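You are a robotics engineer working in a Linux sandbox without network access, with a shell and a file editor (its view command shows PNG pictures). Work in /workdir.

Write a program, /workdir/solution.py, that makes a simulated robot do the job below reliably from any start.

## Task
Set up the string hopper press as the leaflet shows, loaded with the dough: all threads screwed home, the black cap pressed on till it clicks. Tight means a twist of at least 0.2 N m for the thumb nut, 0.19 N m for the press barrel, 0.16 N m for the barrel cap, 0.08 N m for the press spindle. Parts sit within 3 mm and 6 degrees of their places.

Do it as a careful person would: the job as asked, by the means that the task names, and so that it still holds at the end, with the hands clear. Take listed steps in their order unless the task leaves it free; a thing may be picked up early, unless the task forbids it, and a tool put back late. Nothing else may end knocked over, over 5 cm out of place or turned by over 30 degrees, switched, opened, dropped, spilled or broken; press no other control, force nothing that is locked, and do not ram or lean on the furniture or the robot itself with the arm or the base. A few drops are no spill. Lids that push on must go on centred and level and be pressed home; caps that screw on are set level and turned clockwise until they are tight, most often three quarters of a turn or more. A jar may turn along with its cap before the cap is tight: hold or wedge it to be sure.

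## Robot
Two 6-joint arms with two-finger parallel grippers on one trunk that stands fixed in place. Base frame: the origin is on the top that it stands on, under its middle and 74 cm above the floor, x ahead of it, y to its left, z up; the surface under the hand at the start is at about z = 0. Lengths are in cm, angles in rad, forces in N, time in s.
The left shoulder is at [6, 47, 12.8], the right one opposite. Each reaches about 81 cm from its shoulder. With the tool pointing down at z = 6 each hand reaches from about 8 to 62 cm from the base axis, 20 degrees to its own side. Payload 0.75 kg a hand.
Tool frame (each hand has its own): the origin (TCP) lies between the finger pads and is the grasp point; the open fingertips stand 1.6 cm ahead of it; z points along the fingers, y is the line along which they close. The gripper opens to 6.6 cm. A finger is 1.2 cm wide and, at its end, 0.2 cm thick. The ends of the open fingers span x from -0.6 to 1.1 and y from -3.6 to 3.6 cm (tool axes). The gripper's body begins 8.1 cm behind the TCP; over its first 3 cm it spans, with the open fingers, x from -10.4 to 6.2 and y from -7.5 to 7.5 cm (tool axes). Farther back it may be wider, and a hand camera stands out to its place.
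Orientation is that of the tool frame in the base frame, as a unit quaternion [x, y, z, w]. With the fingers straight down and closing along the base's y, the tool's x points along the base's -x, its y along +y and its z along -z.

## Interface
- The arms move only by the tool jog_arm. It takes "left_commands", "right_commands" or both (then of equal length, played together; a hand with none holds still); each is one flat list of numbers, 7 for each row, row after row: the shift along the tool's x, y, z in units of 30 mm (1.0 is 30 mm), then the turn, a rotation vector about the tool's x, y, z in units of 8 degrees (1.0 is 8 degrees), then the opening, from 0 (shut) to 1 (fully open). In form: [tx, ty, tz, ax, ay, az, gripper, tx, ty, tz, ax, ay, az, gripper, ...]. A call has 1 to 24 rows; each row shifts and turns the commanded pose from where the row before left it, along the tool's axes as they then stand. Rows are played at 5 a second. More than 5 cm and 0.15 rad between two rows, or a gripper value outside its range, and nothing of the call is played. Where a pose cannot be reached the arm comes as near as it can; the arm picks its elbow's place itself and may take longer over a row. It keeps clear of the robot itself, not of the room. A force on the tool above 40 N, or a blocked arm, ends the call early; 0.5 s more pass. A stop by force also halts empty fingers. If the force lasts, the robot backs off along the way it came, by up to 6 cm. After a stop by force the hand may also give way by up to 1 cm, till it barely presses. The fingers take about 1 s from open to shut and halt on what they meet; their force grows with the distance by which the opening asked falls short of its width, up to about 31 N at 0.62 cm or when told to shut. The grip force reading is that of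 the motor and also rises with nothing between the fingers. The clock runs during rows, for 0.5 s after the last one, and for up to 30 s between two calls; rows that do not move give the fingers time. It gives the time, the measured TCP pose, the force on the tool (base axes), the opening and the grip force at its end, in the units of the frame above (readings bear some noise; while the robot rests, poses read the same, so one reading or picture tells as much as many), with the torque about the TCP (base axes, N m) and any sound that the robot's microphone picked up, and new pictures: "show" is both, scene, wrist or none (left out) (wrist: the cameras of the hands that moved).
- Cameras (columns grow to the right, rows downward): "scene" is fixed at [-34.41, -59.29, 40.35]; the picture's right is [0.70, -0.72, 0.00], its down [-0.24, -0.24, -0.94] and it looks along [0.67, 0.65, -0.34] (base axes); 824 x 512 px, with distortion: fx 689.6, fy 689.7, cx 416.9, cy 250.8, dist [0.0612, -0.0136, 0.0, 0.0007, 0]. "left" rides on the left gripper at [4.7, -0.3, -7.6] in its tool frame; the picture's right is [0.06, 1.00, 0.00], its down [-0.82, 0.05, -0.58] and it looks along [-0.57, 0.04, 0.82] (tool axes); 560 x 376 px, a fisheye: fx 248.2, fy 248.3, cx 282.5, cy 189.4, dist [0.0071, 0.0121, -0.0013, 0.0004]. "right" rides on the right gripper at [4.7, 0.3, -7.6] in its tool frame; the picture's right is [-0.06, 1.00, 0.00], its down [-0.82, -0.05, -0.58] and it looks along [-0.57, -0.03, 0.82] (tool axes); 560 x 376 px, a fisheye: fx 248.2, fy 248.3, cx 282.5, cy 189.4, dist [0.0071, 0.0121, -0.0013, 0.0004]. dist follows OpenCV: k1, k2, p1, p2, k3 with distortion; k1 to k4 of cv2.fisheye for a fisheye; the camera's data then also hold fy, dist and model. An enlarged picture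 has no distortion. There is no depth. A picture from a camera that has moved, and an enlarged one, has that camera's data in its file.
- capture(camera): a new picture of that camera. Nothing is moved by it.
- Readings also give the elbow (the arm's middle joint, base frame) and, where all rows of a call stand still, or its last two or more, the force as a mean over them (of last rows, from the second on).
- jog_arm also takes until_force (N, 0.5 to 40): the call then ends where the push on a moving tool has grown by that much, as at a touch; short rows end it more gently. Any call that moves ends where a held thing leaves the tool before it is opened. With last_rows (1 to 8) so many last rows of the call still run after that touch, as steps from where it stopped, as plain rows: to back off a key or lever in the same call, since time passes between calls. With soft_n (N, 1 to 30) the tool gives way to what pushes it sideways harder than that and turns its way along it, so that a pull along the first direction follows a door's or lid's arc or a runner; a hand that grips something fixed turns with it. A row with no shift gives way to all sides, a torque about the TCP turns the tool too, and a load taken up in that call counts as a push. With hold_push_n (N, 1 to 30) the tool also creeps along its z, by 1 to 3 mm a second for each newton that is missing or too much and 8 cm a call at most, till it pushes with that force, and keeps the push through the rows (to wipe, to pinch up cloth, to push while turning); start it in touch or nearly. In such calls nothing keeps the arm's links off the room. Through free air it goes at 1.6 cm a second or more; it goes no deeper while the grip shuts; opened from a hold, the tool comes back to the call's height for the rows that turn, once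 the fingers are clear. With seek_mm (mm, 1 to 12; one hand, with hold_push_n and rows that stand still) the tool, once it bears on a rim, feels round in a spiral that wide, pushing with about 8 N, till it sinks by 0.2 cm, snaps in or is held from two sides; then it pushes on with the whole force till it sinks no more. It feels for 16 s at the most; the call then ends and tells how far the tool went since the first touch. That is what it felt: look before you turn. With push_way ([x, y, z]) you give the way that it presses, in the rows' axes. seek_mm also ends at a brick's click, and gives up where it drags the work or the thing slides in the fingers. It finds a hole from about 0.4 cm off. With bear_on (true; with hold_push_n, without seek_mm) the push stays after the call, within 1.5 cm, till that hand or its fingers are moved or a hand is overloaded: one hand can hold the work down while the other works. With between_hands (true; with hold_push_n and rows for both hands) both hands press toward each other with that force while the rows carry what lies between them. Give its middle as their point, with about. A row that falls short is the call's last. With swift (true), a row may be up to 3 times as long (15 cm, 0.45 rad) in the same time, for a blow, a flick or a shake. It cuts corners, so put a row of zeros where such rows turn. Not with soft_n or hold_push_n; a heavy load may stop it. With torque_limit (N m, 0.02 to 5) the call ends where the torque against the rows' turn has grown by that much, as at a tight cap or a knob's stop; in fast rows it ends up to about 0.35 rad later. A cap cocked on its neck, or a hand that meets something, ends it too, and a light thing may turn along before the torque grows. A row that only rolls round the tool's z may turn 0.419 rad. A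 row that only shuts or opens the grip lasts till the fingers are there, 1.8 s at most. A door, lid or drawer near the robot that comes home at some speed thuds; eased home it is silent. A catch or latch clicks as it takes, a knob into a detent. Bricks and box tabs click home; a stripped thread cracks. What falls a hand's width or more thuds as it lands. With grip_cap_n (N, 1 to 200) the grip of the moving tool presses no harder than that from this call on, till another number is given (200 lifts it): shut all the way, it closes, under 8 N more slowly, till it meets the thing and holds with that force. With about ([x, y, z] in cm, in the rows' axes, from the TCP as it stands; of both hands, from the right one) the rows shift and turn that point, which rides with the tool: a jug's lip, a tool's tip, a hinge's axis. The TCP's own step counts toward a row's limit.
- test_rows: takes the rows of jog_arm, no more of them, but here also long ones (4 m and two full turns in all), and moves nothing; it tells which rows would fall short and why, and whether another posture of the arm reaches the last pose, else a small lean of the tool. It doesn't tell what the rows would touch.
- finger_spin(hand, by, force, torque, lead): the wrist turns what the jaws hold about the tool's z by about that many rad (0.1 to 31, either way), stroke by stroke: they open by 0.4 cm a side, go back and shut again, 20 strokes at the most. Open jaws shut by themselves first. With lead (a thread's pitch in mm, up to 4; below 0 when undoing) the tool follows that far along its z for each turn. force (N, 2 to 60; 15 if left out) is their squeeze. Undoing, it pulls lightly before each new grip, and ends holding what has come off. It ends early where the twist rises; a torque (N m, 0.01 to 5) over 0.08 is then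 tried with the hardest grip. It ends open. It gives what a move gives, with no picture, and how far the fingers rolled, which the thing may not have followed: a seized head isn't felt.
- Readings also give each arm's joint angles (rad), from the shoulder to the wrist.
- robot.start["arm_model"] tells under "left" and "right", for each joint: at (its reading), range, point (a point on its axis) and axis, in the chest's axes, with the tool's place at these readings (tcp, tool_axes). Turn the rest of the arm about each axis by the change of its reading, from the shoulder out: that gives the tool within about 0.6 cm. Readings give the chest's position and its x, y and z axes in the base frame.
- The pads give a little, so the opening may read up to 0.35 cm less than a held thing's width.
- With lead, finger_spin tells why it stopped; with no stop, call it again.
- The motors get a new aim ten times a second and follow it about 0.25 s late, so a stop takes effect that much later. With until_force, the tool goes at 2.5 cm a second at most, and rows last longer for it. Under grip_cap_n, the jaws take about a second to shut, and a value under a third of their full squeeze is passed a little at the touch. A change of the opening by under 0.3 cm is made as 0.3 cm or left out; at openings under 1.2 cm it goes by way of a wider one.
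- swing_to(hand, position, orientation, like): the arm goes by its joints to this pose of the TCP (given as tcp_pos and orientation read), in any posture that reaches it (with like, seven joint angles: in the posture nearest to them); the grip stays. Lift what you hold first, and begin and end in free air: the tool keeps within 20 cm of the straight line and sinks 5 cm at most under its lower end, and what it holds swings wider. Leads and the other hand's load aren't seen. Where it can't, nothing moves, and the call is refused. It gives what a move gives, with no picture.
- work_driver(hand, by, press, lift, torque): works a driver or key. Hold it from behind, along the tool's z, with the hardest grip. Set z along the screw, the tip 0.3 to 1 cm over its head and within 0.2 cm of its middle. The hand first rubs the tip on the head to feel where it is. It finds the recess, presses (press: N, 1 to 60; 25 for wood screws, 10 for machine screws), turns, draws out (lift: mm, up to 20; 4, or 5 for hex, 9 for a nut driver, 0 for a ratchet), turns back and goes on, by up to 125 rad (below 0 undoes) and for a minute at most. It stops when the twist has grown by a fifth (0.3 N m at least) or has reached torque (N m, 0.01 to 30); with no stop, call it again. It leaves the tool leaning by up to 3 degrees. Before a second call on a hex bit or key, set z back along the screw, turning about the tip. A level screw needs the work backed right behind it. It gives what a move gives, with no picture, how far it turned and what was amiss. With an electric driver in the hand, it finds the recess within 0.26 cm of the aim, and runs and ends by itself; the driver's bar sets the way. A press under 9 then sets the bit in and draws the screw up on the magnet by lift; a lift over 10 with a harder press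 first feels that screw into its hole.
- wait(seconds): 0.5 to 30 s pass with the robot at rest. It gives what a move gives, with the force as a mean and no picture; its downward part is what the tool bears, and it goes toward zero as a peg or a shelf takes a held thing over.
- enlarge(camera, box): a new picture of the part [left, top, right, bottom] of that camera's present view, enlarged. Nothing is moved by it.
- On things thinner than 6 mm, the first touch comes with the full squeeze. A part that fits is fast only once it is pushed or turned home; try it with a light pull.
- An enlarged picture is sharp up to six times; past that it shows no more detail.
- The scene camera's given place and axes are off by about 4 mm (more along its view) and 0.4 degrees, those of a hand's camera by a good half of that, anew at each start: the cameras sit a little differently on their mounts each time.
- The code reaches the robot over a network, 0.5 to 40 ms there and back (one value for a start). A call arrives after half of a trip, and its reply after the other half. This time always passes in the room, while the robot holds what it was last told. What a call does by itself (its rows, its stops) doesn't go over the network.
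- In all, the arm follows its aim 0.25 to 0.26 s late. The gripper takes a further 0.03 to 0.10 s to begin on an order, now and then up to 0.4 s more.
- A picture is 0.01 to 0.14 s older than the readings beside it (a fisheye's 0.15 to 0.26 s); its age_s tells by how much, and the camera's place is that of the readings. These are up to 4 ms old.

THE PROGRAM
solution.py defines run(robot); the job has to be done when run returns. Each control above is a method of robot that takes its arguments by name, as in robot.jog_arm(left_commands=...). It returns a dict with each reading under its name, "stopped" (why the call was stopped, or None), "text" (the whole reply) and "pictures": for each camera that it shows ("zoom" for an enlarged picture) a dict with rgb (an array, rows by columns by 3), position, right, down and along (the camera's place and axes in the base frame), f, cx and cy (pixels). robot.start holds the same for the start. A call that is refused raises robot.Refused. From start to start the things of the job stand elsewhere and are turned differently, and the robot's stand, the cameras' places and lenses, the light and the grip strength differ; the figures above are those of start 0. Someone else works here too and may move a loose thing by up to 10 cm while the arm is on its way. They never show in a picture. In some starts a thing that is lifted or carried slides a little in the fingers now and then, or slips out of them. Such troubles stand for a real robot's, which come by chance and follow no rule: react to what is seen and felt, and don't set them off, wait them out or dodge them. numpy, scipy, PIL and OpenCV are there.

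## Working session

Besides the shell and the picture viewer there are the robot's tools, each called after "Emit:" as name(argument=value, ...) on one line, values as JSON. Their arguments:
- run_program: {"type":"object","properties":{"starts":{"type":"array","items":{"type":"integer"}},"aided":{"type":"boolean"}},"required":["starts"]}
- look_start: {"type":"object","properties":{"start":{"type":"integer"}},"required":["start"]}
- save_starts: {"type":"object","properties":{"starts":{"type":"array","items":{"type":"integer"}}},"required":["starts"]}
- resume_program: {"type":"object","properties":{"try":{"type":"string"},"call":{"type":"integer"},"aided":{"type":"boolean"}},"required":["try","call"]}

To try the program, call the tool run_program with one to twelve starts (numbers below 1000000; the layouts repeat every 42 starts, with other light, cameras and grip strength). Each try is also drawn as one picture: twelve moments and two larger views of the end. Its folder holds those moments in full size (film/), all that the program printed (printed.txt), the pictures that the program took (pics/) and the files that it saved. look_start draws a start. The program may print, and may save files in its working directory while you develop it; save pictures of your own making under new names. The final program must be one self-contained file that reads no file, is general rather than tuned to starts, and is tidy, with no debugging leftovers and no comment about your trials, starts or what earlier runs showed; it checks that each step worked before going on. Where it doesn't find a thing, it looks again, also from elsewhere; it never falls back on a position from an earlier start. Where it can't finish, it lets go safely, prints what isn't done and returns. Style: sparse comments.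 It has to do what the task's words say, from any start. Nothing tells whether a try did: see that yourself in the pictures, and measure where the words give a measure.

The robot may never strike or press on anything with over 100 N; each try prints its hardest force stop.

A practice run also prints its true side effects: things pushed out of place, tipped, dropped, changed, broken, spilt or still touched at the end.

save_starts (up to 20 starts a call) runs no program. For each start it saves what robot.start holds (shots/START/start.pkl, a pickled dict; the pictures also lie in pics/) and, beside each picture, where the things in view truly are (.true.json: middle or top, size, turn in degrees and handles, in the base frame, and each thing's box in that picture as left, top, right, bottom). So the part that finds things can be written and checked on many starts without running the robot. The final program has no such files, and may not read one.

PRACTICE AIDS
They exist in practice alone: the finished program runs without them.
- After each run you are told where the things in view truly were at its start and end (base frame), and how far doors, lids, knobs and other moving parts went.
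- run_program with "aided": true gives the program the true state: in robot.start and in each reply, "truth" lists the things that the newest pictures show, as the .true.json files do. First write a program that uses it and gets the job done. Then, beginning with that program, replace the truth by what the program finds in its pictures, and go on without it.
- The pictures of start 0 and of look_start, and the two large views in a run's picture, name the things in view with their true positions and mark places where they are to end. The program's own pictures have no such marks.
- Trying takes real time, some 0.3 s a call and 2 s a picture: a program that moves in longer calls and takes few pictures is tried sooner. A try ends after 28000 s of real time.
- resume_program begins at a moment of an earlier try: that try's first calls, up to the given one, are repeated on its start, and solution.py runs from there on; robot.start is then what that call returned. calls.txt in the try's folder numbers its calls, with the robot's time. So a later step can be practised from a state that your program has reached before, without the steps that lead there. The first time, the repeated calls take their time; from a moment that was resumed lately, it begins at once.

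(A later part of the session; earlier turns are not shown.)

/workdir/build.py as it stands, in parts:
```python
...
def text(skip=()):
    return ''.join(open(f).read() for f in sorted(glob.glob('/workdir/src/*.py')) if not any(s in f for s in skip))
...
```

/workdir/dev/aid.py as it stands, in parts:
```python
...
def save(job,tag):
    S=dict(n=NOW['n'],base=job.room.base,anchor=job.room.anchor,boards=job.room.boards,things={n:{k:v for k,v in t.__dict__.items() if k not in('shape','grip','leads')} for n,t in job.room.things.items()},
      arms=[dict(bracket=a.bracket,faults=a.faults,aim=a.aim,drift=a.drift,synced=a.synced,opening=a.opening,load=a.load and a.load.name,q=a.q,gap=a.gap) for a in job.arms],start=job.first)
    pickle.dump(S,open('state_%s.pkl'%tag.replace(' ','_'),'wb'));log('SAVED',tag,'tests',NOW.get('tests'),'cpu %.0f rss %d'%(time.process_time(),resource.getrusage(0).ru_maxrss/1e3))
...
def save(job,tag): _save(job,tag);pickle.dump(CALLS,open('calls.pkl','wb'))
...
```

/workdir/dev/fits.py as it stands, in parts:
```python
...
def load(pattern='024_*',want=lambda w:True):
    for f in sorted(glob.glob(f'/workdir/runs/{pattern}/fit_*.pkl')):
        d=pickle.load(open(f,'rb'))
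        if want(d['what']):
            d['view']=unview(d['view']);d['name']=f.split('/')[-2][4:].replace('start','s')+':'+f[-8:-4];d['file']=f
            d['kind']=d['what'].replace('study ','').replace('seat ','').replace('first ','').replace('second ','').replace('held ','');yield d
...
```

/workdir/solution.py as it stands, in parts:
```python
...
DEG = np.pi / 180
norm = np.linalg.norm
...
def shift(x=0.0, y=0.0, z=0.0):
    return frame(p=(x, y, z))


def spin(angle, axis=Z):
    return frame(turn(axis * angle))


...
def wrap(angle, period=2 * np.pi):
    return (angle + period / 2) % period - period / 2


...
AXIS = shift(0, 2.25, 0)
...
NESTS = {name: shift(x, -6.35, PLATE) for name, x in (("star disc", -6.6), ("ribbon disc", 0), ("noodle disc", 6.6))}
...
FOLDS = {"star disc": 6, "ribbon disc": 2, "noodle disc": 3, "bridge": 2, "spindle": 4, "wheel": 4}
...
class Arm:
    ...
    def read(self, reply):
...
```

Emit:
run_program(starts=[454,461,452,443,421,457,430,433])

```text
start 454: the program ran to its end; ended at 1809 s after 1841 calls; force stops 0; side effects: none; picture: runs/046_start454/film.png
truly, at the start (base frame, cm): press base middle [32.5, -3.4, 4.5], turned -93.0 degrees; steel saucer middle [35.1, 35.0, 1.9], turned 128.0 degrees; press bridge middle [46.0, 27.5, 2.6], turned -90.0 degrees; steel disc middle [19.7, -22.6, 1.3], turned -108.0 degrees; star disc middle [16.7, 17.7, 0.6], turned -43.0 degrees; ribbon disc middle [19.4, 36.5, 1.1], turned 89.0 degrees; noodle disc middle [20.2, 30.8, 1.3], turned 93.0 degrees; dough roll middle [44.7, -33.4, 3.3], turned 140.0 degrees; press piston middle [20.2, -41.2, 2.3], turned -151.0 degrees; hand wheel middle [35.9, -22.2, 1.7], turned 78.0 degrees; thumb nut middle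 [36.3, 23.8, 1.8], turned -32.0 degrees; thumb nut middle [34.1, 10.9, 1.8], turned -15.0 degrees; press barrel middle [44.8, -24.5, 5.2], turned 82.0 degrees; barrel cap middle [33.3, -46.3, 2.4], turned -146.0 degrees; press spindle middle [29.0, -34.7, 2.2], turned -155.0 degrees; wheel cap middle [46.7, -40.3, 1.7], turned 49.0 degrees
truly, at the end (base frame, cm): press base middle [19.8, -3.5, 4.5], turned -113.0 degrees; steel saucer middle [22.1, -4.5, 3.2], turned -119.0 degrees; press bridge middle [22.0, -4.4, 7.7], turned -114.0 degrees; star disc middle [16.8, 5.0, 2.8], turned -54.0 degrees; ribbon disc middle [14.2, -0.9, 2.8], turned -113.0 degrees; noodle disc middle [11.5, -6.9, 2.8], turned 127.0 degrees; dough roll middle [22.0, -4.2, 10.6], turned -157.0 degrees; hand wheel middle [22.0, -4.4, 22.5], turned 107.0 degrees; thumb nut middle [24.9, 2.2, 8.4], turned -77.0 degrees; thumb nut middle [19.1, -11.0, 8.4], turned -178.0 degrees; press barrel middle [22.0, -4.4, 11.8], turned 88.0 degrees; barrel cap middle [22.0, -4.4, 16.5], turned -65.0 degrees; press spindle middle [22.0, -4.4, 20.1], turned -75.0 degrees; wheel cap middle [22.0, -4.4, 24.1], turned -115.0 degrees; barrel board middle [33.9, -31.8, 1.7], turned -98.0 degrees; bridge board middle [35.5, 24.0, 1.0], turned -90.0 degrees
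The press is set up.

start 461: the program ran to its end; ended at 2110 s after 1952 calls; force stops 1, the hardest at 40 N; side effects: none; picture: runs/046_start461/film.png
truly, at the start (base frame, cm): press base middle [33.6, -2.7, 4.5], turned -82.0 degrees; steel saucer middle [33.3, 38.3, 1.9], turned 179.0 degrees; press bridge middle [46.2, 31.4, 2.6], turned -90.0 degrees; steel disc middle [19.9, -23.2, 1.3], turned -24.0 degrees; star disc middle [19.6, 35.7, 1.1], turned 110.0 degrees; ribbon disc middle [20.2, 26.4, 1.3], turned -171.0 degrees; noodle disc middle [21.4, 15.2, 1.5], turned -163.0 degrees; dough roll middle [30.3, -34.7, 3.3], turned 95.0 degrees; press piston middle [22.2, -37.1, 2.3], turned -47.0 degrees; hand wheel middle [35.1, -22.2, 1.7], turned 59.0 degrees; thumb nut middle [36.4, 26.4, 1.8], turned 173.0 degrees; thumb nut middle [45.3, 16.7, 1.8], turned 107.0 degrees; press barrel middle [47.8, -25.1, 3.5], turned -5.0 degrees; barrel cap middle [37.3, -44.0, 2.6], turned -88.0 degrees; press spindle middle [45.1, -32.4, 2.2], turned 172.0 degrees; wheel cap middle [37.9, -34.2, 1.7], turned 151.0 degrees
truly, at the end (base frame, cm): press base middle [20.8, -3.1, 4.5], turned -129.0 degrees; steel saucer middle [22.7, -4.7, 3.2], turned -85.0 degrees; press bridge middle [22.7, -4.6, 7.7], turned 51.0 degrees; steel disc middle [22.7, -4.7, 8.4], turned -78.0 degrees; star disc middle [20.1, 5.9, 2.8], turned 171.0 degrees; ribbon disc middle [16.0, 0.8, 2.8], turned -129.0 degrees; noodle disc middle [11.9, -4.4, 2.8], turned 111.0 degrees; dough roll middle [22.7, -4.7, 10.6], turned 46.0 degrees; hand wheel middle [22.7, -4.6, 22.5], turned 12.0 degrees; thumb nut middle [27.2, 0.9, 8.4], turned 51.0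 degrees; thumb nut middle [18.1, -10.2, 8.4], turned 147.0 degrees; press barrel middle [22.7, -4.6, 11.8], turned -53.0 degrees; barrel cap middle [22.7, -4.6, 16.5], turned 75.0 degrees; press spindle middle [22.7, -4.6, 20.1], turned 12.0 degrees; wheel cap middle [22.7, -4.6, 24.1], turned 58.0 degrees; barrel board middle [35.5, -31.5, 1.7], turned -90.0 degrees
Trying again, since the barrel has slid in the fingers.
Trying again, since the base is not where it was.
Trying again, since the right arm was stopped: stopped in row 2 (right hand): the force on the tool passed its limit at 40 N (the readings are from after the stop); the commanded pose is now the measured one.
The press is set up.

start 452: the program ran to its end; ended at 2198 s after 1872 calls; force stops 0; side effects: none; picture: runs/046_start452/film.png
truly, at the start (base frame, cm): press base middle [37.0, 1.0, 4.5], turned -7.0 degrees; steel saucer middle [34.5, 37.0, 1.9], turned -90.0 degrees; press bridge middle [46.0, 32.5, 2.6], turned -90.0 degrees; steel disc middle [22.8, -17.5, 1.5], turned -33.0 degrees; star disc middle [7.4, 27.0, 0.6], turned 22.0 degrees; ribbon disc middle [20.9, 28.7, 1.5], turned 176.0 degrees; noodle disc middle [19.6, 22.4, 1.2], turned -87.0 degrees; dough roll middle [27.1, -30.9, 3.3], turned 90.0 degrees; press piston middle [39.6, -33.6, 2.3], turned 86.0 degrees; hand wheel middle [34.5, -21.9, 1.7], turned -90.0 degrees; thumb nut middle [37.7, 28.6, 1.8], turned -127.0 degrees; thumb nut middle [41.7, 19.5, 1.8], turned -143.0 degrees; press barrel middle [44.6, -18.0, 5.2], turned 90.0 degrees; barrel cap middle [20.9, -39.5, 2.3], turned -13.0 degrees; press spindle middle [38.2, -40.6, 2.1], turned -9.0 degrees; wheel cap middle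 [53.3, -27.9, 0.8], turned -26.0 degrees
truly, at the end (base frame, cm): press base middle [20.0, 0.9, 4.5], turned 10.0 degrees; steel saucer middle [19.5, 3.3, 3.2], turned -95.0 degrees; press bridge middle [19.6, 3.4, 7.7], turned -170.0 degrees; star disc middle [14.5, -6.4, 2.8], turned 130.0 degrees; ribbon disc middle [21.0, -5.2, 2.8], turned -170.0 degrees; noodle disc middle [27.5, -4.0, 2.8], turned 10.0 degrees; hand wheel middle [19.6, 3.4, 22.5], turned 93.0 degrees; thumb nut middle [12.5, 2.0, 8.4], turned 177.0 degrees; thumb nut middle [26.6, 4.5, 8.4], turned -178.0 degrees; press barrel middle [19.6, 3.4, 11.8], turned 128.0 degrees; barrel cap middle [19.6, 3.4, 16.5], turned -172.0 degrees; press spindle middle [19.6, 3.4, 20.1], turned -87.0 degrees; wheel cap middle [19.6, 3.4, 24.1], turned -104.0 degrees; bridge board middle [35.5, 29.0, 1.0], turned -90.0 degrees; barrel board middle [34.9, -26.9, 1.7], turned -90.0 degrees
Trying again, since the black cap does not go in.
Trying again, since the black cap does not click.
The press is set up.

start 443: the program ran to its end; ended at 2302 s after 1953 calls; force stops 0; side effects: none; picture: runs/046_start443/film.png
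truly, at the start (base frame, cm): press base middle [33.6, -4.1, 4.5], turned -85.0 degrees; steel saucer middle [34.5, 32.0, 1.9], turned -90.0 degrees; press bridge middle [46.0, 27.5, 2.6], turned -90.0 degrees; steel disc middle [23.5, -36.9, 1.5], turned 167.0 degrees; star disc middle [14.7, 34.9, 0.6], turned -13.0 degrees; ribbon disc middle [9.2, 12.2, 0.6], turned -113.0 degrees; noodle disc middle [27.3, 14.3, 1.5], turned 132.0 degrees; dough roll middle [31.0, -41.4, 3.3], turned -77.0 degrees; press piston middle [21.6, -44.6, 2.3], turned 96.0 degrees; hand wheel middle [32.9, -29.3, 1.7], turned 20.0 degrees; thumb nut middle [36.2, 20.5, 1.8], turned 57.0 degrees; thumb nut middle [48.4, 8.5, 1.4], turned 2.0 degrees; press barrel middle [43.6, -22.9, 5.2], turned 89.0 degrees; barrel cap middle [47.0, -33.7, 2.6], turned -100.0 degrees; press spindle middle [47.4, -39.1, 2.2], turned 77.0 degrees; wheel cap middle [37.6, -43.8, 1.7], turned 36.0 degrees
truly, at the end (base frame, cm): press base middle [19.9, -5.0, 4.5], turned -83.0 degrees; steel saucer middle [22.2, -4.7, 3.2], turned -6.0 degrees; press bridge middle [22.4, -4.7, 7.7], turned 97.0 degrees; steel disc middle [22.4, -4.7, 8.4], turned -170.0 degrees; star disc middle [13.0, 0.7, 2.8], turned 97.0 degrees; ribbon disc middle [13.8, -5.8, 2.8], turned -83.0 degrees; noodle disc middle [14.6, -12.4, 2.8], turned 158.0 degrees; press piston middle [22.4, -4.7, 14.4], turned 132.0 degrees; hand wheel middle [22.4, -4.7, 22.5], turned 130.0 degrees; thumb nut middle [23.2, -11.8, 8.4], turned -64.0 degrees; thumb nut middle [21.4, 2.5, 8.4], turned 60.0 degrees; press barrel middle [22.4, -4.7, 11.8], turned 52.0 degrees; barrel cap middle [22.4, -4.7, 16.5], turned 140.0 degrees; press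 spindle middle [22.4, -4.7, 20.1], turned -52.0 degrees; wheel cap middle [22.4, -4.7, 24.1], turned -1.0 degrees; barrel board middle [33.7, -31.6, 1.7], turned -91.0 degrees
Trying again, since the fingers missed the saucer.
Trying again, since the dough has slid in the fingers.
Trying again, since the dough does not sit right.
Trying again, since the dough does not sit right.
The press is set up.

start 421: the program ran to its end; ended at 2056 s after 1809 calls; force stops 0; side effects: none; picture: runs/046_start421/film.png
truly, at the start (base frame, cm): press base middle [35.8, -4.1, 4.5], turned -97.0 degrees; steel saucer middle [28.7, 37.9, 1.9], turned -122.0 degrees; press bridge middle [46.0, 27.5, 2.6], turned -90.0 degrees; steel disc middle [33.5, -45.3, 1.4], turned -25.0 degrees; star disc middle [9.0, 21.7, 0.6], turned -31.0 degrees; ribbon disc middle [13.5, 31.7, 0.6], turned -40.0 degrees; noodle disc middle [27.3, 14.4, 1.5], turned -69.0 degrees; dough roll middle [15.9, -35.9, 1.6], turned 88.0 degrees; press piston middle [24.5, -44.8, 2.3], turned -167.0 degrees; hand wheel middle [47.1, -33.5, 1.7], turned -175.0 degrees; thumb nut middle [34.6, 22.1, 1.8], turned 117.0 degrees; thumb nut middle [43.4, 13.1, 1.8], turned -167.0 degrees; press barrel middle [39.1, -23.1, 3.6], turned 157.0 degrees; barrel cap middle [20.6, -23.1, 2.6], turned 145.0 degrees; press spindle middle [21.2, -30.8, 2.2], turned -106.0 degrees; wheel cap middle [28.0, -23.4, 1.7], turned 62.0 degrees
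truly, at the end (base frame, cm): press base middle [19.7, -3.5, 4.5], turned -101.0 degrees; steel saucer middle [22.0, -4.0, 3.2], turned -57.0 degrees; press bridge middle [22.0, -4.0, 7.7], turned -101.0 degrees; star disc middle [14.9, 4.2, 2.8], turned -41.0 degrees; ribbon disc middle [13.7, -2.2, 2.8], turned -101.0 degrees; noodle disc middle [12.3, -8.7, 2.8], turned 19.0 degrees; dough roll middle [22.1, -4.0, 10.6], turned 153.0 degrees; hand wheel middle [22.0, -4.0, 22.5], turned -53.0 degrees; thumb nut middle [23.5, 3.1, 8.4], turned 163.0 degrees; thumb nut middle [20.7, -11.0, 8.4], turned -137.0 degrees; press barrel middle [22.0, -4.0, 11.8], turned -29.0 degrees; barrel cap middle [22.0, -4.0, 16.5], turned -59.0 degrees; press spindle middle [22.0, -4.0, 20.1], turned -144.0 degrees; wheel cap middle [22.0, -4.0, 24.1], turned 11.0 degrees; barrel board middle [35.5, -31.5, 1.7], turned -90.0 degrees; bridge board middle [35.5, 24.0, 1.0], turned -90.0 degrees
Trying again, since the left arm was stopped: stopped in row 6 (left hand): the held thing left the tool; the commanded pose is now the measured one.
The press is set up.

start 457: the program ran to its end; ended at 2175 s after 1944 calls; force stops 0; side effects: none; picture: runs/046_start457/film.png
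truly, at the start (base frame, cm): press base middle [35.5, -3.5, 4.5], turned -91.0 degrees; steel saucer middle [34.5, 32.0, 1.9], turned -90.0 degrees; press bridge middle [46.0, 27.5, 2.6], turned -90.0 degrees; steel disc middle [20.2, -18.2, 1.4], turned 49.0 degrees; star disc middle [23.8, 26.4, 1.5], turned -174.0 degrees; ribbon disc middle [4.9, 30.2, 0.6], turned -82.0 degrees; noodle disc middle [28.7, 14.5, 1.5], turned 78.0 degrees; press piston middle [20.5, -46.1, 2.0], turned 55.0 degrees; hand wheel middle [33.7, -24.7, 1.7], turned 88.0 degrees; thumb nut middle [34.9, 23.3, 1.8], turned 56.0 degrees; thumb nut middle [48.8, 10.7, 1.8], turned 136.0 degrees; press barrel middle [45.0, -20.2, 3.6], turned -98.0 degrees; barrel cap middle [51.8, -42.5, 2.3], turned 139.0 degrees; press spindle middle [35.4, -45.0, 2.1], turned -99.0 degrees; wheel cap middle [33.3, -34.2, 1.7], turned -130.0 degrees; barrel board middle [35.5, -31.5, 1.7], turned -90.0 degrees
truly, at the end (base frame, cm): press base middle [17.1, -1.8, 4.5], turned -102.0 degrees; steel saucer middle [19.2, -2.2, 3.2], turned -131.0 degrees; press bridge middle [19.5, -2.4, 7.7], turned -102.0 degrees; steel disc middle [19.5, -2.4, 8.4], turned 46.0 degrees; star disc middle [12.4, 6.1, 2.8], turned 138.0 degrees; ribbon disc middle [11.0, -0.4, 2.8], turned 78.0 degrees; noodle disc middle [9.6, -6.9, 2.8], turned 138.0 degrees; dough roll middle [19.6, -2.4, 10.6], turned -27.0 degrees; hand wheel middle [19.5, -2.5, 22.5], turned -86.0 degrees; thumb nut middle [21.0, 4.7, 8.4], turned 109.0 degrees; thumb nut middle [17.9, -9.4, 8.4], turned 87.0 degrees; press barrel middle [19.5, -2.4, 11.8], turned 176.0 degrees; barrel cap middle [19.5, -2.4, 16.5], turned 139.0 degrees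; press spindle middle [19.5, -2.4, 20.1], turned -86.0 degrees; wheel cap middle [19.5, -2.4, 24.1], turned -82.0 degrees; barrel board middle [35.5, -31.5, 1.7], turned -90.0 degrees
Trying again, since the left arm was stopped: stopped in row 5 (left hand): the held thing left the tool; the commanded pose is now the measured one.
Trying again, since the left arm was stopped: stopped in row 7 (left hand): the held thing left the tool; the commanded pose is now the measured one.
Trying again, since the barrel does not go in.
The press is set up.

start 430: the program ran to its end; ended at 2022 s after 1839 calls; force stops 0; side effects: none; picture: runs/046_start430/film.png
truly, at the start (base frame, cm): press base middle [34.8, -3.9, 4.5], turned -90.0 degrees; steel saucer middle [32.1, 34.6, 1.9], turned 103.0 degrees; press bridge middle [46.0, 27.5, 2.6], turned -90.0 degrees; steel disc middle [19.9, -21.5, 1.2], turned 67.0 degrees; star disc middle [25.5, 24.4, 1.5], turned 95.0 degrees; ribbon disc middle [10.9, 14.5, 0.6], turned 172.0 degrees; noodle disc middle [10.7, 32.0, 0.6], turned -84.0 degrees; dough roll middle [24.6, -28.9, 3.3], turned -171.0 degrees; press piston middle [41.4, -35.2, 2.3], turned -24.0 degrees; hand wheel middle [20.3, -39.0, 1.7], turned -56.0 degrees; thumb nut middle [34.8, 21.1, 1.8], turned -94.0 degrees; thumb nut middle [44.0, 14.0, 1.8], turned 175.0 degrees; press barrel middle [45.3, -20.5, 3.6], turned 38.0 degrees; barrel cap middle [51.1, -33.6, 2.4], turned 39.0 degrees; press spindle middle [44.8, -45.2, 2.1], turned -70.0 degrees; wheel cap middle [30.6, -44.9, 1.7], turned -150.0 degrees
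truly, at the end (base frame, cm): press base middle [15.8, -3.9, 4.5], turned -102.0 degrees; steel saucer middle [18.2, -4.5, 3.2], turned 175.0 degrees; press bridge middle [18.1, -4.2, 7.7], turned -102.0 degrees; steel disc middle [18.0, -4.2, 8.4], turned 9.0 degrees; star disc middle [11.0, 4.0, 2.8], turned 78.0 degrees; ribbon disc middle [9.6, -2.5, 2.8], turned 78.0 degrees; noodle disc middle [8.3, -9.0, 2.8], turned 18.0 degrees; dough roll middle [18.0, -4.3, 10.6], turned 128.0 degrees; hand wheel middle [18.1, -4.2, 22.5], turned -156.0 degrees; thumb nut middle [19.6, 2.7, 8.4], turned 145.0 degrees; thumb nut middle [16.7, -11.4, 8.4], turned 144.0 degrees; press barrel middle [18.1, -4.2, 11.8], turned -22.0 degrees; barrel cap middle [18.1, -4.2, 16.5], turned 75.0 degrees; press spindle middle [18.1, -4.2, 20.1], turned -69.0 degrees; wheel cap middle [18.1, -4.2, 24.1], turned 127.0 degrees; barrel board middle [35.5, -31.5, 1.7], turned -90.0 degrees
Trying again, since the fingers missed the saucer.
The press is set up.

start 433: the program ran to its end; ended at 2139 s after 1833 calls; force stops 0; side effects: none; picture: runs/046_start433/film.png
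truly, at the start (base frame, cm): press base middle [32.8, -3.3, 4.5], turned 167.0 degrees; steel saucer middle [34.6, 35.2, 1.9], turned 0.0 degrees; press bridge middle [46.0, 27.5, 2.6], turned -90.0 degrees; steel disc middle [22.1, -37.4, 1.5], turned 100.0 degrees; star disc middle [17.0, 37.1, 0.6], turned 18.0 degrees; ribbon disc middle [24.8, 29.7, 1.5], turned -9.0 degrees; noodle disc middle [18.9, 26.2, 1.0], turned -100.0 degrees; dough roll middle [36.7, -36.7, 3.3], turned 98.0 degrees; press piston middle [42.4, -46.3, 1.9], turned -127.0 degrees; hand wheel middle [26.7, -24.3, 1.7], turned -46.0 degrees; thumb nut middle [33.5, 21.5, 1.8], turned 90.0 degrees; thumb nut middle [35.3, 17.1, 1.8], turned -172.0 degrees; press barrel middle [45.3, -22.7, 5.2], turned 90.0 degrees; barrel cap middle [51.8, -40.0, 2.3], turned -175.0 degrees; press spindle middle [35.9, -28.9, 2.2], turned -149.0 degrees; wheel cap middle [26.1, -44.6, 1.7], turned 62.0 degrees
truly, at the end (base frame, cm): press base middle [19.4, -0.9, 4.5], turned -179.0 degrees; steel saucer middle [19.6, -3.4, 3.2], turned 82.0 degrees; press bridge middle [19.5, -3.4, 7.7], turned -179.0 degrees; star disc middle [25.9, 5.5, 2.8], turned 121.0 degrees; ribbon disc middle [19.2, 5.2, 2.8], turned 1.0 degrees; noodle disc middle [12.5, 5.1, 2.8], turned -58.0 degrees; dough roll middle [19.6, -3.6, 10.6], turned 62.0 degrees; hand wheel middle [19.5, -3.4, 22.5], turned -145.0 degrees; thumb nut middle [12.2, -3.5, 8.4], turned 113.0 degrees; thumb nut middle [26.6, -3.1, 8.4], turned -136.0 degrees; press barrel middle [19.5, -3.4, 11.8], turned -88.0 degrees; barrel cap middle [19.5, -3.4, 16.5], turned -67.0 degrees; press spindle middle [19.5, -3.4, 20.1], turned -61.0 degrees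; wheel cap middle [19.5, -3.4, 24.1], turned 21.0 degrees; barrel board middle [35.5, -31.5, 1.7], turned -90.0 degrees; bridge board middle [35.5, 24.0, 1.0], turned -90.0 degrees
Trying again, since the fingers missed the saucer.
Trying again, since the saucer does not sit right.
Trying again, since the saucer does not sit right.
Trying again, since the right arm was stopped: stopped in row 5 (right hand): the held thing left the tool; the commanded pose is now the measured one.
The press is set up.
```

```bash
cd /workdir; grep -n "^AXIS\|^NESTS\|^POSTS\|^FOLDS" -A1 solution.py | cut -c1-200; cat > /tmp/chk.py <<'E'
import numpy as np,sys
exec(open('/workdir/solution.py').read())
D={
454:dict(base=(19.8,-3.5,-113),saucer=(22.1,-4.5),bridge=(22.0,-4.4,-114),star=(16.8,5.0,-54),ribbon=(14.2,-0.9,-113),noodle=(11.5,-6.9,127),dough=(22.0,-4.2),barrel=(22.0,-4.4)),
461:dict(base=(20.8,-3.1,-129),saucer=(22.7,-4.7),bridge=(22.7,-4.6,51),star=(20.1,5.9,171),ribbon=(16.0,.8,-129),noodle=(11.9,-4.4,111),dough=(22.7,-4.7),barrel=(22.7,-4.6)),
452:dict(base=(20.0,.9,10),saucer=(19.5,3.3),bridge=(19.6,3.4,-170),star=(14.5,-6.4,130),ribbon=(21.0,-5.2,-170),noodle=(27.5,-4.0,10),barrel=(19.6,3.4)),
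443:dict(base=(19.9,-5.0,-83),saucer=(22.2,-4.7),bridge=(22.4,-4.7,97),star=(13.0,.7,97),ribbon=(13.8,-5.8,-83),noodle=(14.6,-12.4,158),barrel=(22.4,-4.7)),
421:dict(base=(19.7,-3.5,-101),saucer=(22.0,-4.0),bridge=(22.0,-4.0,-101),star=(14.9,4.2,-41),ribbon=(13.7,-2.2,-101),noodle=(12.3,-8.7,19),dough=(22.1,-4.0),barrel=(22.0,-4.0)),
457:dict(base=(17.1,-1.8,-102),saucer=(19.2,-2.2),bridge=(19.5,-2.4,-102),star=(12.4,6.1,138),ribbon=(11.0,-.4,78),noodle=(9.6,-6.9,138),dough=(19.6,-2.4),barrel=(19.5,-2.4)),
430:dict(base=(15.8,-3.9,-102),saucer=(18.2,-4.5),bridge=(18.1,-4.2,-102),star=(11.0,4.0,78),ribbon=(9.6,-2.5,78),noodle=(8.3,-9.0,18),dough=(18.0,-4.3),barrel=(18.1,-4.2)),
433:dict(base=(19.4,-.9,-179),saucer=(19.6,-3.4),bridge=(19.5,-3.4,-179),star=(25.9,5.5,121),ribbon=(19.2,5.2,1),noodle=(12.5,5.1,-58),dough=(19.6,-3.6),barrel=(19.5,-3.4)),
}
for n,d in D.items():
    B=shift(*d['base'][:2])@spin(d['base'][2]*DEG);out=[]
    for k,v in d.items():
        if k=='base': continue
        name=k+' disc' if k+' disc' in NESTS else k
        home=NESTS.get(name,AXIS);o=norm((B@home)[:2,3]-v[:2])
        out.append('%s %.1fmm'%(k,10*o)+(' %+.0f°'%wrap(v[2]-d['base'][2],360/FOLDS[name]) if len(v)>2 else ''))
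    print(n,', '.join(out))
E
python /tmp/chk.py; python - <<'E'
from PIL import Image,ImageDraw
import glob
im=Image.new('RGB',(1680,1050))
for i,n in enumerate([454,461,452,443,421,457,430,433]):
    f=sorted(glob.glob(f'/workdir/runs/046_start{n}/film/*.png'))[-1]
    a=Image.open(f).convert('RGB');a=a.resize((560,350));ImageDraw.Draw(a).text((5,5),str(n),fill='yellow');im.paste(a,(i%3*560,i//3*350))
im.save('/tmp/m.png')
E
```

```text
301:AXIS = shift(0, 2.25, 0)
302:POSTS = [AXIS @ shift(side * POST_SPAN) for side in (-1, 1)]
303:NESTS = {name: shift(x, -6.35, PLATE) for name, x in (("star disc", -6.6), ("ribbon disc", 0), ("noodle disc", 6.6))}
304-
--
364:FOLDS = {"star disc": 6, "ribbon disc": 2, "noodle disc": 3, "bridge": 2, "spindle": 4, "wheel": 4}
365-
454 saucer 2.6mm, bridge 1.3mm -1°, star 2.7mm -1°, ribbon 2.7mm +0°, noodle 2.3mm +0°, dough 2.2mm, barrel 1.3mm
461 saucer 2.4mm, bridge 1.7mm +0°, star 1.5mm +0°, ribbon 1.7mm +0°, noodle 2.5mm +0°, dough 2.4mm, barrel 1.7mm
452 saucer 2.1mm, bridge 2.8mm +0°, star 1.4mm +0°, ribbon 1.8mm +0°, noodle 2.3mm +0°, barrel 2.8mm
443 saucer 0.7mm, bridge 2.7mm +0°, star 2.2mm +0°, ribbon 2.0mm +0°, noodle 2.1mm +1°, barrel 2.7mm
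421 saucer 1.2mm, bridge 1.2mm +0°, star 1.7mm +0°, ribbon 2.5mm +0°, noodle 1.1mm +0°, dough 2.0mm, barrel 1.2mm
457 saucer 1.2mm, bridge 2.4mm +0°, star 1.9mm +0°, ribbon 1.4mm +0°, noodle 0.9mm +0°, dough 3.3mm, barrel 2.4mm
430 saucer 2.4mm, bridge 1.9mm +0°, star 1.3mm +0°, ribbon 0.8mm +0°, noodle 0.9mm +0°, dough 0.7mm, barrel 1.9mm
433 saucer 3.0mm, bridge 2.6mm +0°, star 0.7mm +0°, ribbon 2.6mm +0°, noodle 3.0mm +1°, dough 4.8mm, barrel 2.6mm
```

View /tmp/m.png

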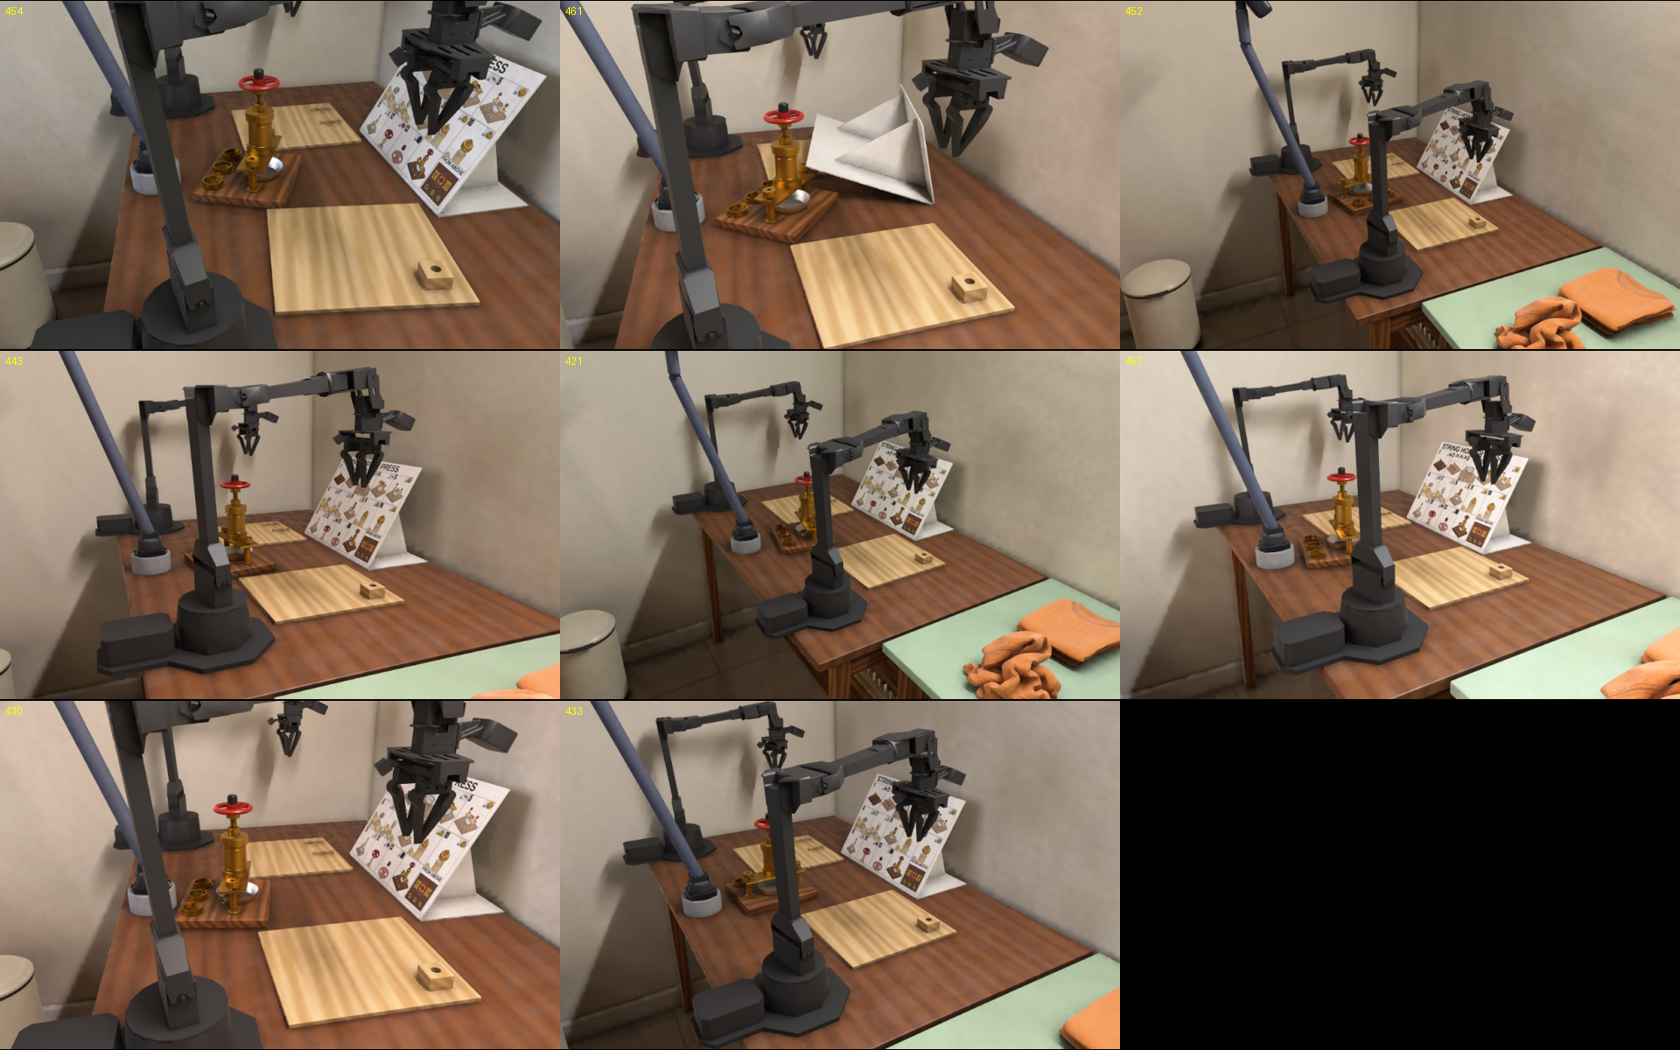

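View /workdir/runs/046_start461/film.png

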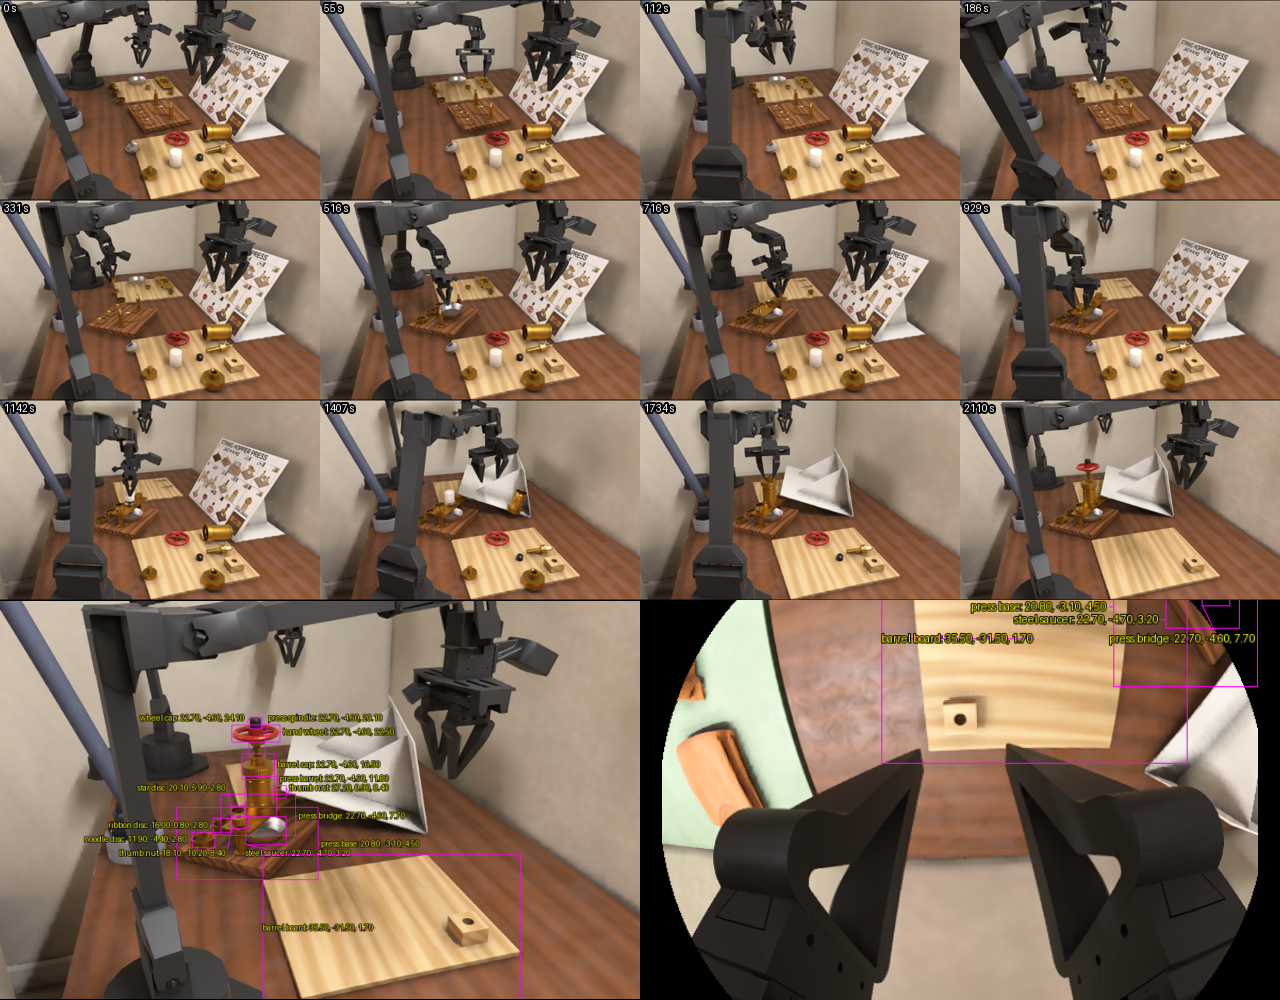

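```bash
cd /workdir; python - <<'E'
from PIL import Image,ImageDraw
import glob
R=sorted(glob.glob('/workdir/runs/042_start*'))+sorted(glob.glob('/workdir/runs/041_start*'))
im=Image.new('RGB',(1680,1048))
for i,r in enumerate(R):
    f=sorted(glob.glob(r+'/film/*.png'))[-1]
    a=Image.open(f).convert('RGB').resize((420,262));ImageDraw.Draw(a).text((5,5),r[-11:],fill='yellow');im.paste(a,(i%4*420,i//4*262))
im.save('/tmp/m2.png')
E
ls runs/046_start461/film; sed -i 's/B=shift(\*d\[.base.\]\[:2\])@spin(d\[.base.\]\[2\]\*DEG)/&@shift(0,0.15)/' /tmp/chk.py; python /tmp/chk.py
```

```text
00_0s.png
01_55s.png
02_112s.png
03_186s.png
04_331s.png
05_516s.png
06_716s.png
07_929s.png
08_1142s.png
09_1407s.png
10_1734s.png
11_2110s.png
454 saucer 1.1mm, bridge 0.4mm -1°, star 1.3mm -1°, ribbon 2.1mm +0°, noodle 2.5mm +0°, dough 2.4mm, barrel 0.4mm
461 saucer 1.0mm, bridge 0.4mm +0°, star 0.5mm +0°, ribbon 0.2mm +0°, noodle 1.0mm +0°, dough 1.0mm, barrel 0.4mm
452 saucer 0.9mm, bridge 1.4mm +0°, star 0.9mm +0°, ribbon 0.8mm +0°, noodle 1.0mm +0°, barrel 1.4mm
443 saucer 0.8mm, bridge 1.2mm +0°, star 1.1mm +0°, ribbon 0.7mm +0°, noodle 1.1mm +1°, barrel 1.2mm
421 saucer 0.7mm, bridge 0.7mm +0°, star 0.5mm +0°, ribbon 1.5mm +0°, noodle 1.1mm +0°, dough 0.6mm, barrel 0.7mm
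457 saucer 2.7mm, bridge 1.1mm +0°, star 1.6mm +0°, ribbon 1.2mm +0°, noodle 0.9mm +0°, dough 1.8mm, barrel 1.1mm
430 saucer 1.1mm, bridge 2.0mm +0°, star 1.9mm +0°, ribbon 1.8mm +0°, noodle 0.9mm +0°, dough 1.8mm, barrel 2.0mm
433 saucer 1.9mm, bridge 1.2mm +0°, star 0.9mm +0°, ribbon 1.4mm +0°, noodle 2.1mm +1°, dough 3.4mm, barrel 1.2mm
```

View /tmp/m2.png

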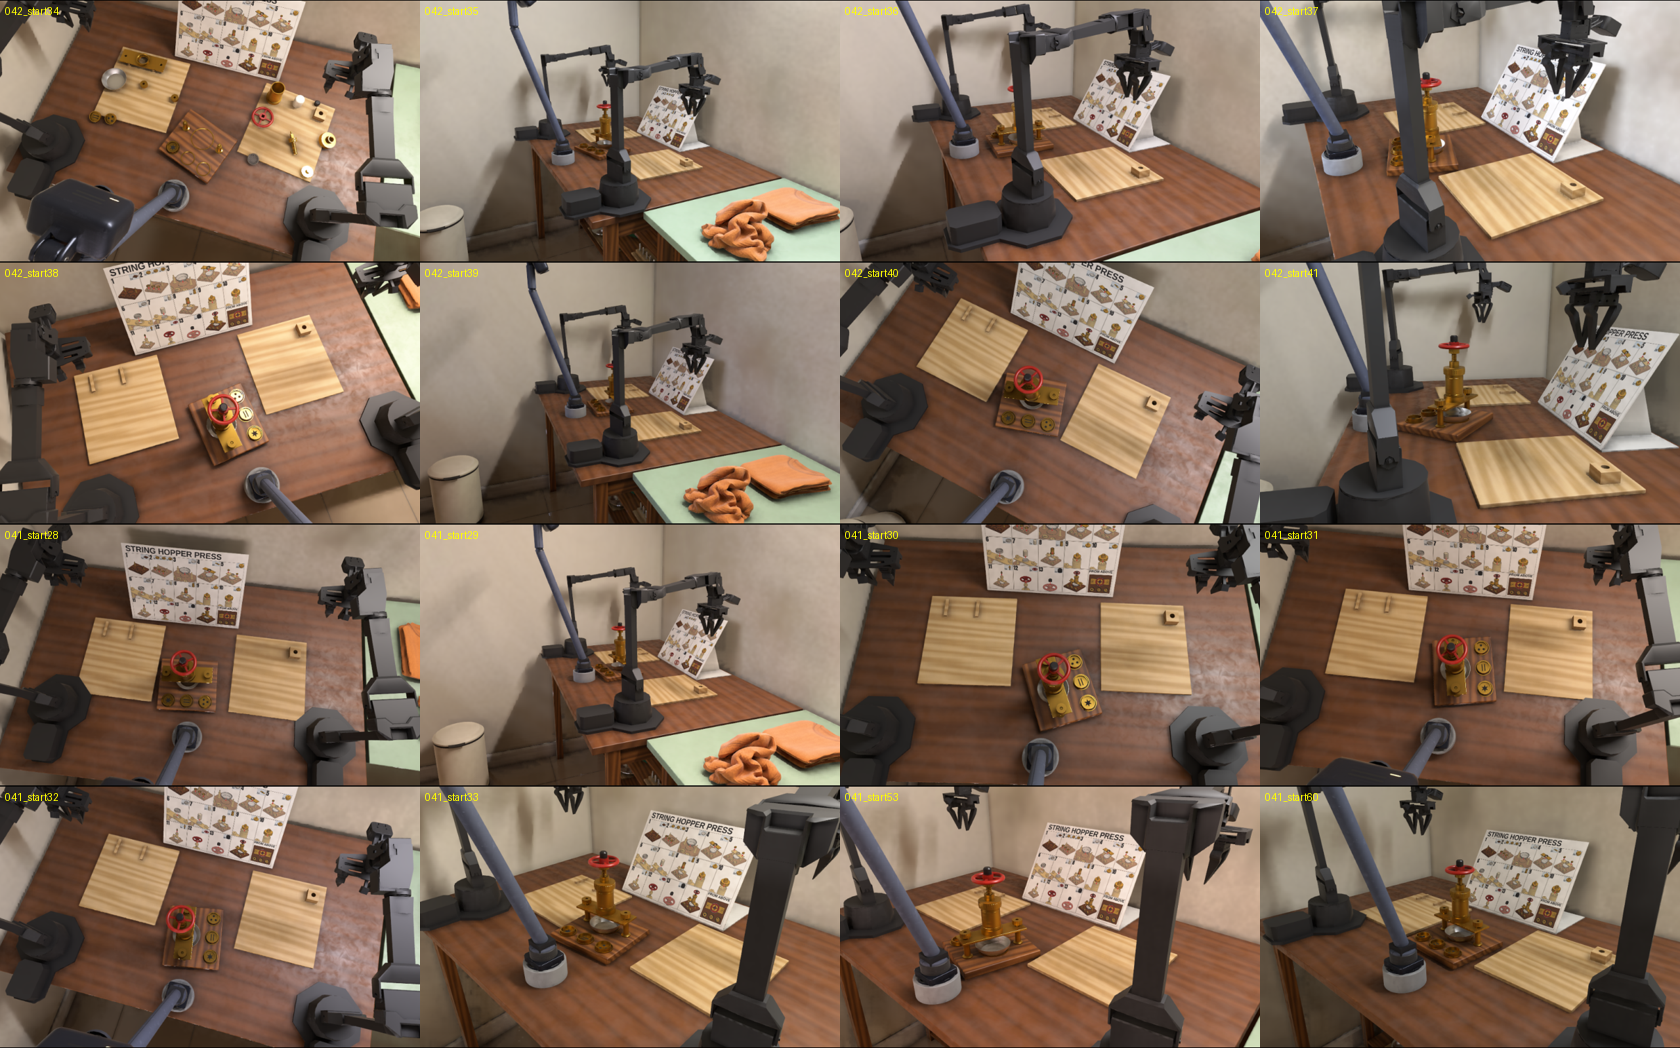

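```bash
cd /workdir/runs/046_start461; python - <<'E'
import glob,json,os,numpy as np
from PIL import Image,ImageDraw
calls=[l.split() for l in open('calls.txt')]
shots=[(int(c[0]),float(c[1])) for c in calls if c[3] in('capture','enlarge')]
P=sorted(glob.glob('pics/*.png'),key=lambda f:int(os.path.basename(f).split('_')[0]))
P=[p for p in P if not os.path.basename(p).startswith('000')]
print(len(shots),len(P))
sel=[(s,p) for s,p in zip(shots[::-1],P[::-1]) if 1165<s[1]<1440][::-1]
print(len(sel))
im=Image.new('RGB',(1680,1120))
for i,((n,t),p) in enumerate(sel[:48]):
    j=json.load(open(p[:-3]+'json'));a=Image.open(p).convert('RGB').resize((210,186));ImageDraw.Draw(a).text((3,3),f'#{n} {t:.0f}s',fill='yellow');im.paste(a,(i%8*210,i//8*186))
    print(n,t,os.path.basename(p)[:-4],j['position'],np.round(j['along'],1),end=' | ')
im.save('/tmp/m.png')
print();print(' '.join(f'{c[0]}:{c[1]}:{c[3][:3]}' for c in calls if 1180<float(c[1])<1330 and c[3]!='test_rows'))
E
```

```text
350 350
47
1212 1171.0 1267_zoom [50.63, -28.21, 22.4] [-0.3  0.5 -0.8] | 1217 1183.7 1272_zoom [51.81, -28.66, 14.65] [-0.   0.2 -1. ] | 1226 1193.3 1281_zoom [49.82, -27.89, 15.19] [-0.   0.2 -1. ] | 1233 1202.5 1289_right [31.61, -5.83, 20.22] [-1.   0.2 -0.1] | 1234 1202.7 1290_zoom [31.61, -5.83, 20.23] [-1.   0.2 -0.1] | 1235 1202.8 1291_zoom [31.61, -5.83, 20.23] [-1.   0.2 -0.1] | 1241 1208.3 1297_zoom [31.56, -5.84, 18.8] [-1.   0.2 -0. ] | 1280 1247.7 1336_zoom [31.58, -5.91, 13.57] [-1.   0.2 -0. ] | 1283 1251.5 1339_zoom [32.41, -6.41, 16.82] [-1.   0.2 -0.1] | 1288 1254.8 1344_right [31.98, -6.03, 20.65] [-1.   0.2 -0.1] | 1308 1290.8 1365_right [17.72, 0.85, 30.93] [ 0.4 -0.4 -0.8] | 1311 1300.5 1368_right [19.03, -7.07, 30.8] [ 0.2  0.5 -0.8] | 1314 1310.2 1371_right [25.33, -2.15, 31.69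] [-0.5 -0.1 -0.8] | 1320 1327.2 1377_left [17.25, 2.83, 16.18] [ 0.4  0.5 -0.8] | 1321 1327.5 1378_zoom [17.24, 2.83, 16.18] [ 0.4  0.5 -0.8] | 1324 1333.2 1382_left [18.52, 10.48, 16.87] [ 0.3 -0.5 -0.8] | 1325 1333.4 1383_zoom [18.51, 10.49, 16.87] [ 0.3 -0.5 -0.8] | 1328 1338.9 1386_left [25.13, 6.33, 16.97] [-0.5  0.  -0.8] | 1329 1339.1 1387_zoom [25.13, 6.34, 16.97] [-0.5  0.  -0.8] | 1330 1339.8 1388_left [25.13, 6.34, 16.96] [-0.5  0.  -0.8] | 1331 1340.0 1389_zoom [25.13, 6.35, 16.96] [-0.5  0.  -0.8] | 1345 1355.6 1403_right [16.24, -4.63, 16.99] [-0.6  0.  -0.8] | 1346 1355.9 1404_zoom [16.24, -4.63, 16.99] [-0.6  0.  -0.8] | 1351 1361.4 1409_right [9.75, -8.7, 16.88] [ 0.3  0.5 -0.8] | 1352 1361.7 1410_zoom [9.75, -8.71, 16.87] [ 0.3  0.5 -0.8] | 1356 1367.1 1414_right [8.3, -1.15, 16.99] [ 0.4 -0.4 -0.8] | 1357 1367.4 1415_zoom [8.3, -1.17, 16.99] [ 0.4 -0.4 -0.8] | 1361 1371.6 1419_right [13.81, -1.25, 18.97] [ 0.7 -0.2 -0.6] | 1362 1371.9 1420_zoom [13.81, -1.25, 18.97] [ 0.7 -0.2 -0.6] | 1363 1372.4 1421_right [13.81, -1.25, 18.98] [ 0.7 -0.2 -0.6] | 1364 1372.6 1422_zoom [13.81, -1.25, 18.99] [ 0.7 -0.2 -0.6] | 1368 1377.7 1426_zoom [37.29, -5.16, 27.02] [ 0.4 -0.4 -0.8] | 1372 1384.6 1430_zoom [43.15, -12.61, 27.3] [-0.3  0.5 -0.8] | 1376 1396.6 1434_right [40.03, -12.91, 27.24] [-0.5  0.1 -0.8] | 1377 1397.2 1435_zoom [40.02, -12.91, 27.22] [-0.5  0.1 -0.8] | 1380 1402.3 1438_right [32.21, -15.38, 27.3] [ 0.4  0.4 -0.8] | 1381 1402.9 1439_zoom [32.21, -15.38, 27.3] [ 0.4  0.4 -0.8] | 1384 1407.9 1443_right [34.13, -7.34, 27.1] [ 0.2 -0.5 -0.8] | 1385 1408.6 1444_zoom [34.12, -7.34, 27.09] [ 0.2 -0.5 -0.8] | 1386 1408.6 1445_zoom [34.12, -7.34, 27.09] [ 0.2 -0.5 -0.8] | 1390 1411.9 1449_right [40.2, -5.19, 26.53] [ 0.3 -0.4 -0.9] | 1393 1417.7 1452_right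 [37.91, -13.09, 24.53] [ 0.6  0.5 -0.6] | 1396 1423.3 1455_right [45.69, -11.31, 26.7] [-0.4  0.3 -0.9] | 1397 1423.9 1456_zoom [45.68, -11.32, 26.7] [-0.4  0.3 -0.9] | 1398 1423.9 1457_zoom [45.68, -11.32, 26.7] [-0.4  0.3 -0.9] | 1402 1428.5 1461_zoom [48.84, -12.19, 25.14] [-0.3  0.4 -0.9] | 1406 1435.5 1465_zoom [40.16, -8.33, 24.3] [ 0.7 -0.1 -0.7] | 
1215:1183.0:jog 1216:1183.7:jog 1217:1183.7:enl 1218:1184.9:jog 1219:1186.8:jog 1220:1187.7:jog 1221:1188.7:jog 1222:1189.4:jog 1223:1190.7:jog 1224:1192.6:jog 1225:1193.3:jog 1226:1193.3:enl 1230:1198.9:jog 1231:1201.8:jog 1232:1202.5:jog 1233:1202.5:cap 1234:1202.7:enl 1235:1202.8:enl 1236:1203.9:jog 1237:1205.6:jog 1238:1206.5:jog 1239:1207.4:jog 1240:1208.3:jog 1241:1208.3:enl 1242:1210.4:jog 1243:1211.3:jog 1244:1212.2:jog 1245:1213.2:jog 1246:1214.2:jog 1247:1215.9:jog 1248:1216.8:jog 1249:1217.7:jog 1250:1218.6:jog 1251:1219.5:jog 1252:1221.2:jog 1253:1222.1:jog 1254:1223.0:jog 1255:1224.0:jog 1256:1224.9:jog 1257:1225.8:jog 1258:1226.7:jog 1259:1227.6:jog 1260:1228.5:jog 1261:1229.4:jog 1262:1230.3:jog 1263:1231.3:jog 1264:1232.2:jog 1265:1233.1:jog 1266:1234.0:jog 1267:1234.9:jog 1268:1235.8:jog 1269:1236.7:jog 1270:1237.6:jog 1271:1238.5:jog 1272:1239.5:jog 1273:1240.4:jog 1274:1241.3:jog 1275:1242.2:jog 1276:1243.1:jog 1277:1245.0:jog 1278:1246.9:jog 1279:1247.7:jog 1280:1247.7:enl 1281:1250.7:jog 1282:1251.5:jog 1283:1251.5:enl 1285:1252.4:swi 1286:1254.1:jog 1287:1254.8:jog 1288:1254.8:cap 1289:1260.7:jog 1290:1265.3:jog 1291:1266.0:jog 1292:1268.5:jog 1293:1269.4:jog 1294:1270.5:jog 1295:1271.3:swi 1296:1272.4:jog 1297:1273.1:jog 1298:1275.6:jog 1299:1276.5:jog 1300:1281.4:jog 1301:1282.3:jog 1302:1283.4:jog 1303:1285.7:jog 1304:1286.4:jog 1305:1287.3:jog 1306:1290.0:jog 1307:1290.8:jog 1308:1290.8:cap 1309:1299.8:jog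 1310:1300.5:jog 1311:1300.5:cap 1312:1309.5:jog 1313:1310.2:jog 1314:1310.2:cap 1315:1320.2:jog 1316:1321.5:jog 1317:1322.2:jog 1318:1326.5:jog 1319:1327.2:jog 1320:1327.2:cap 1321:1327.5:enl
```

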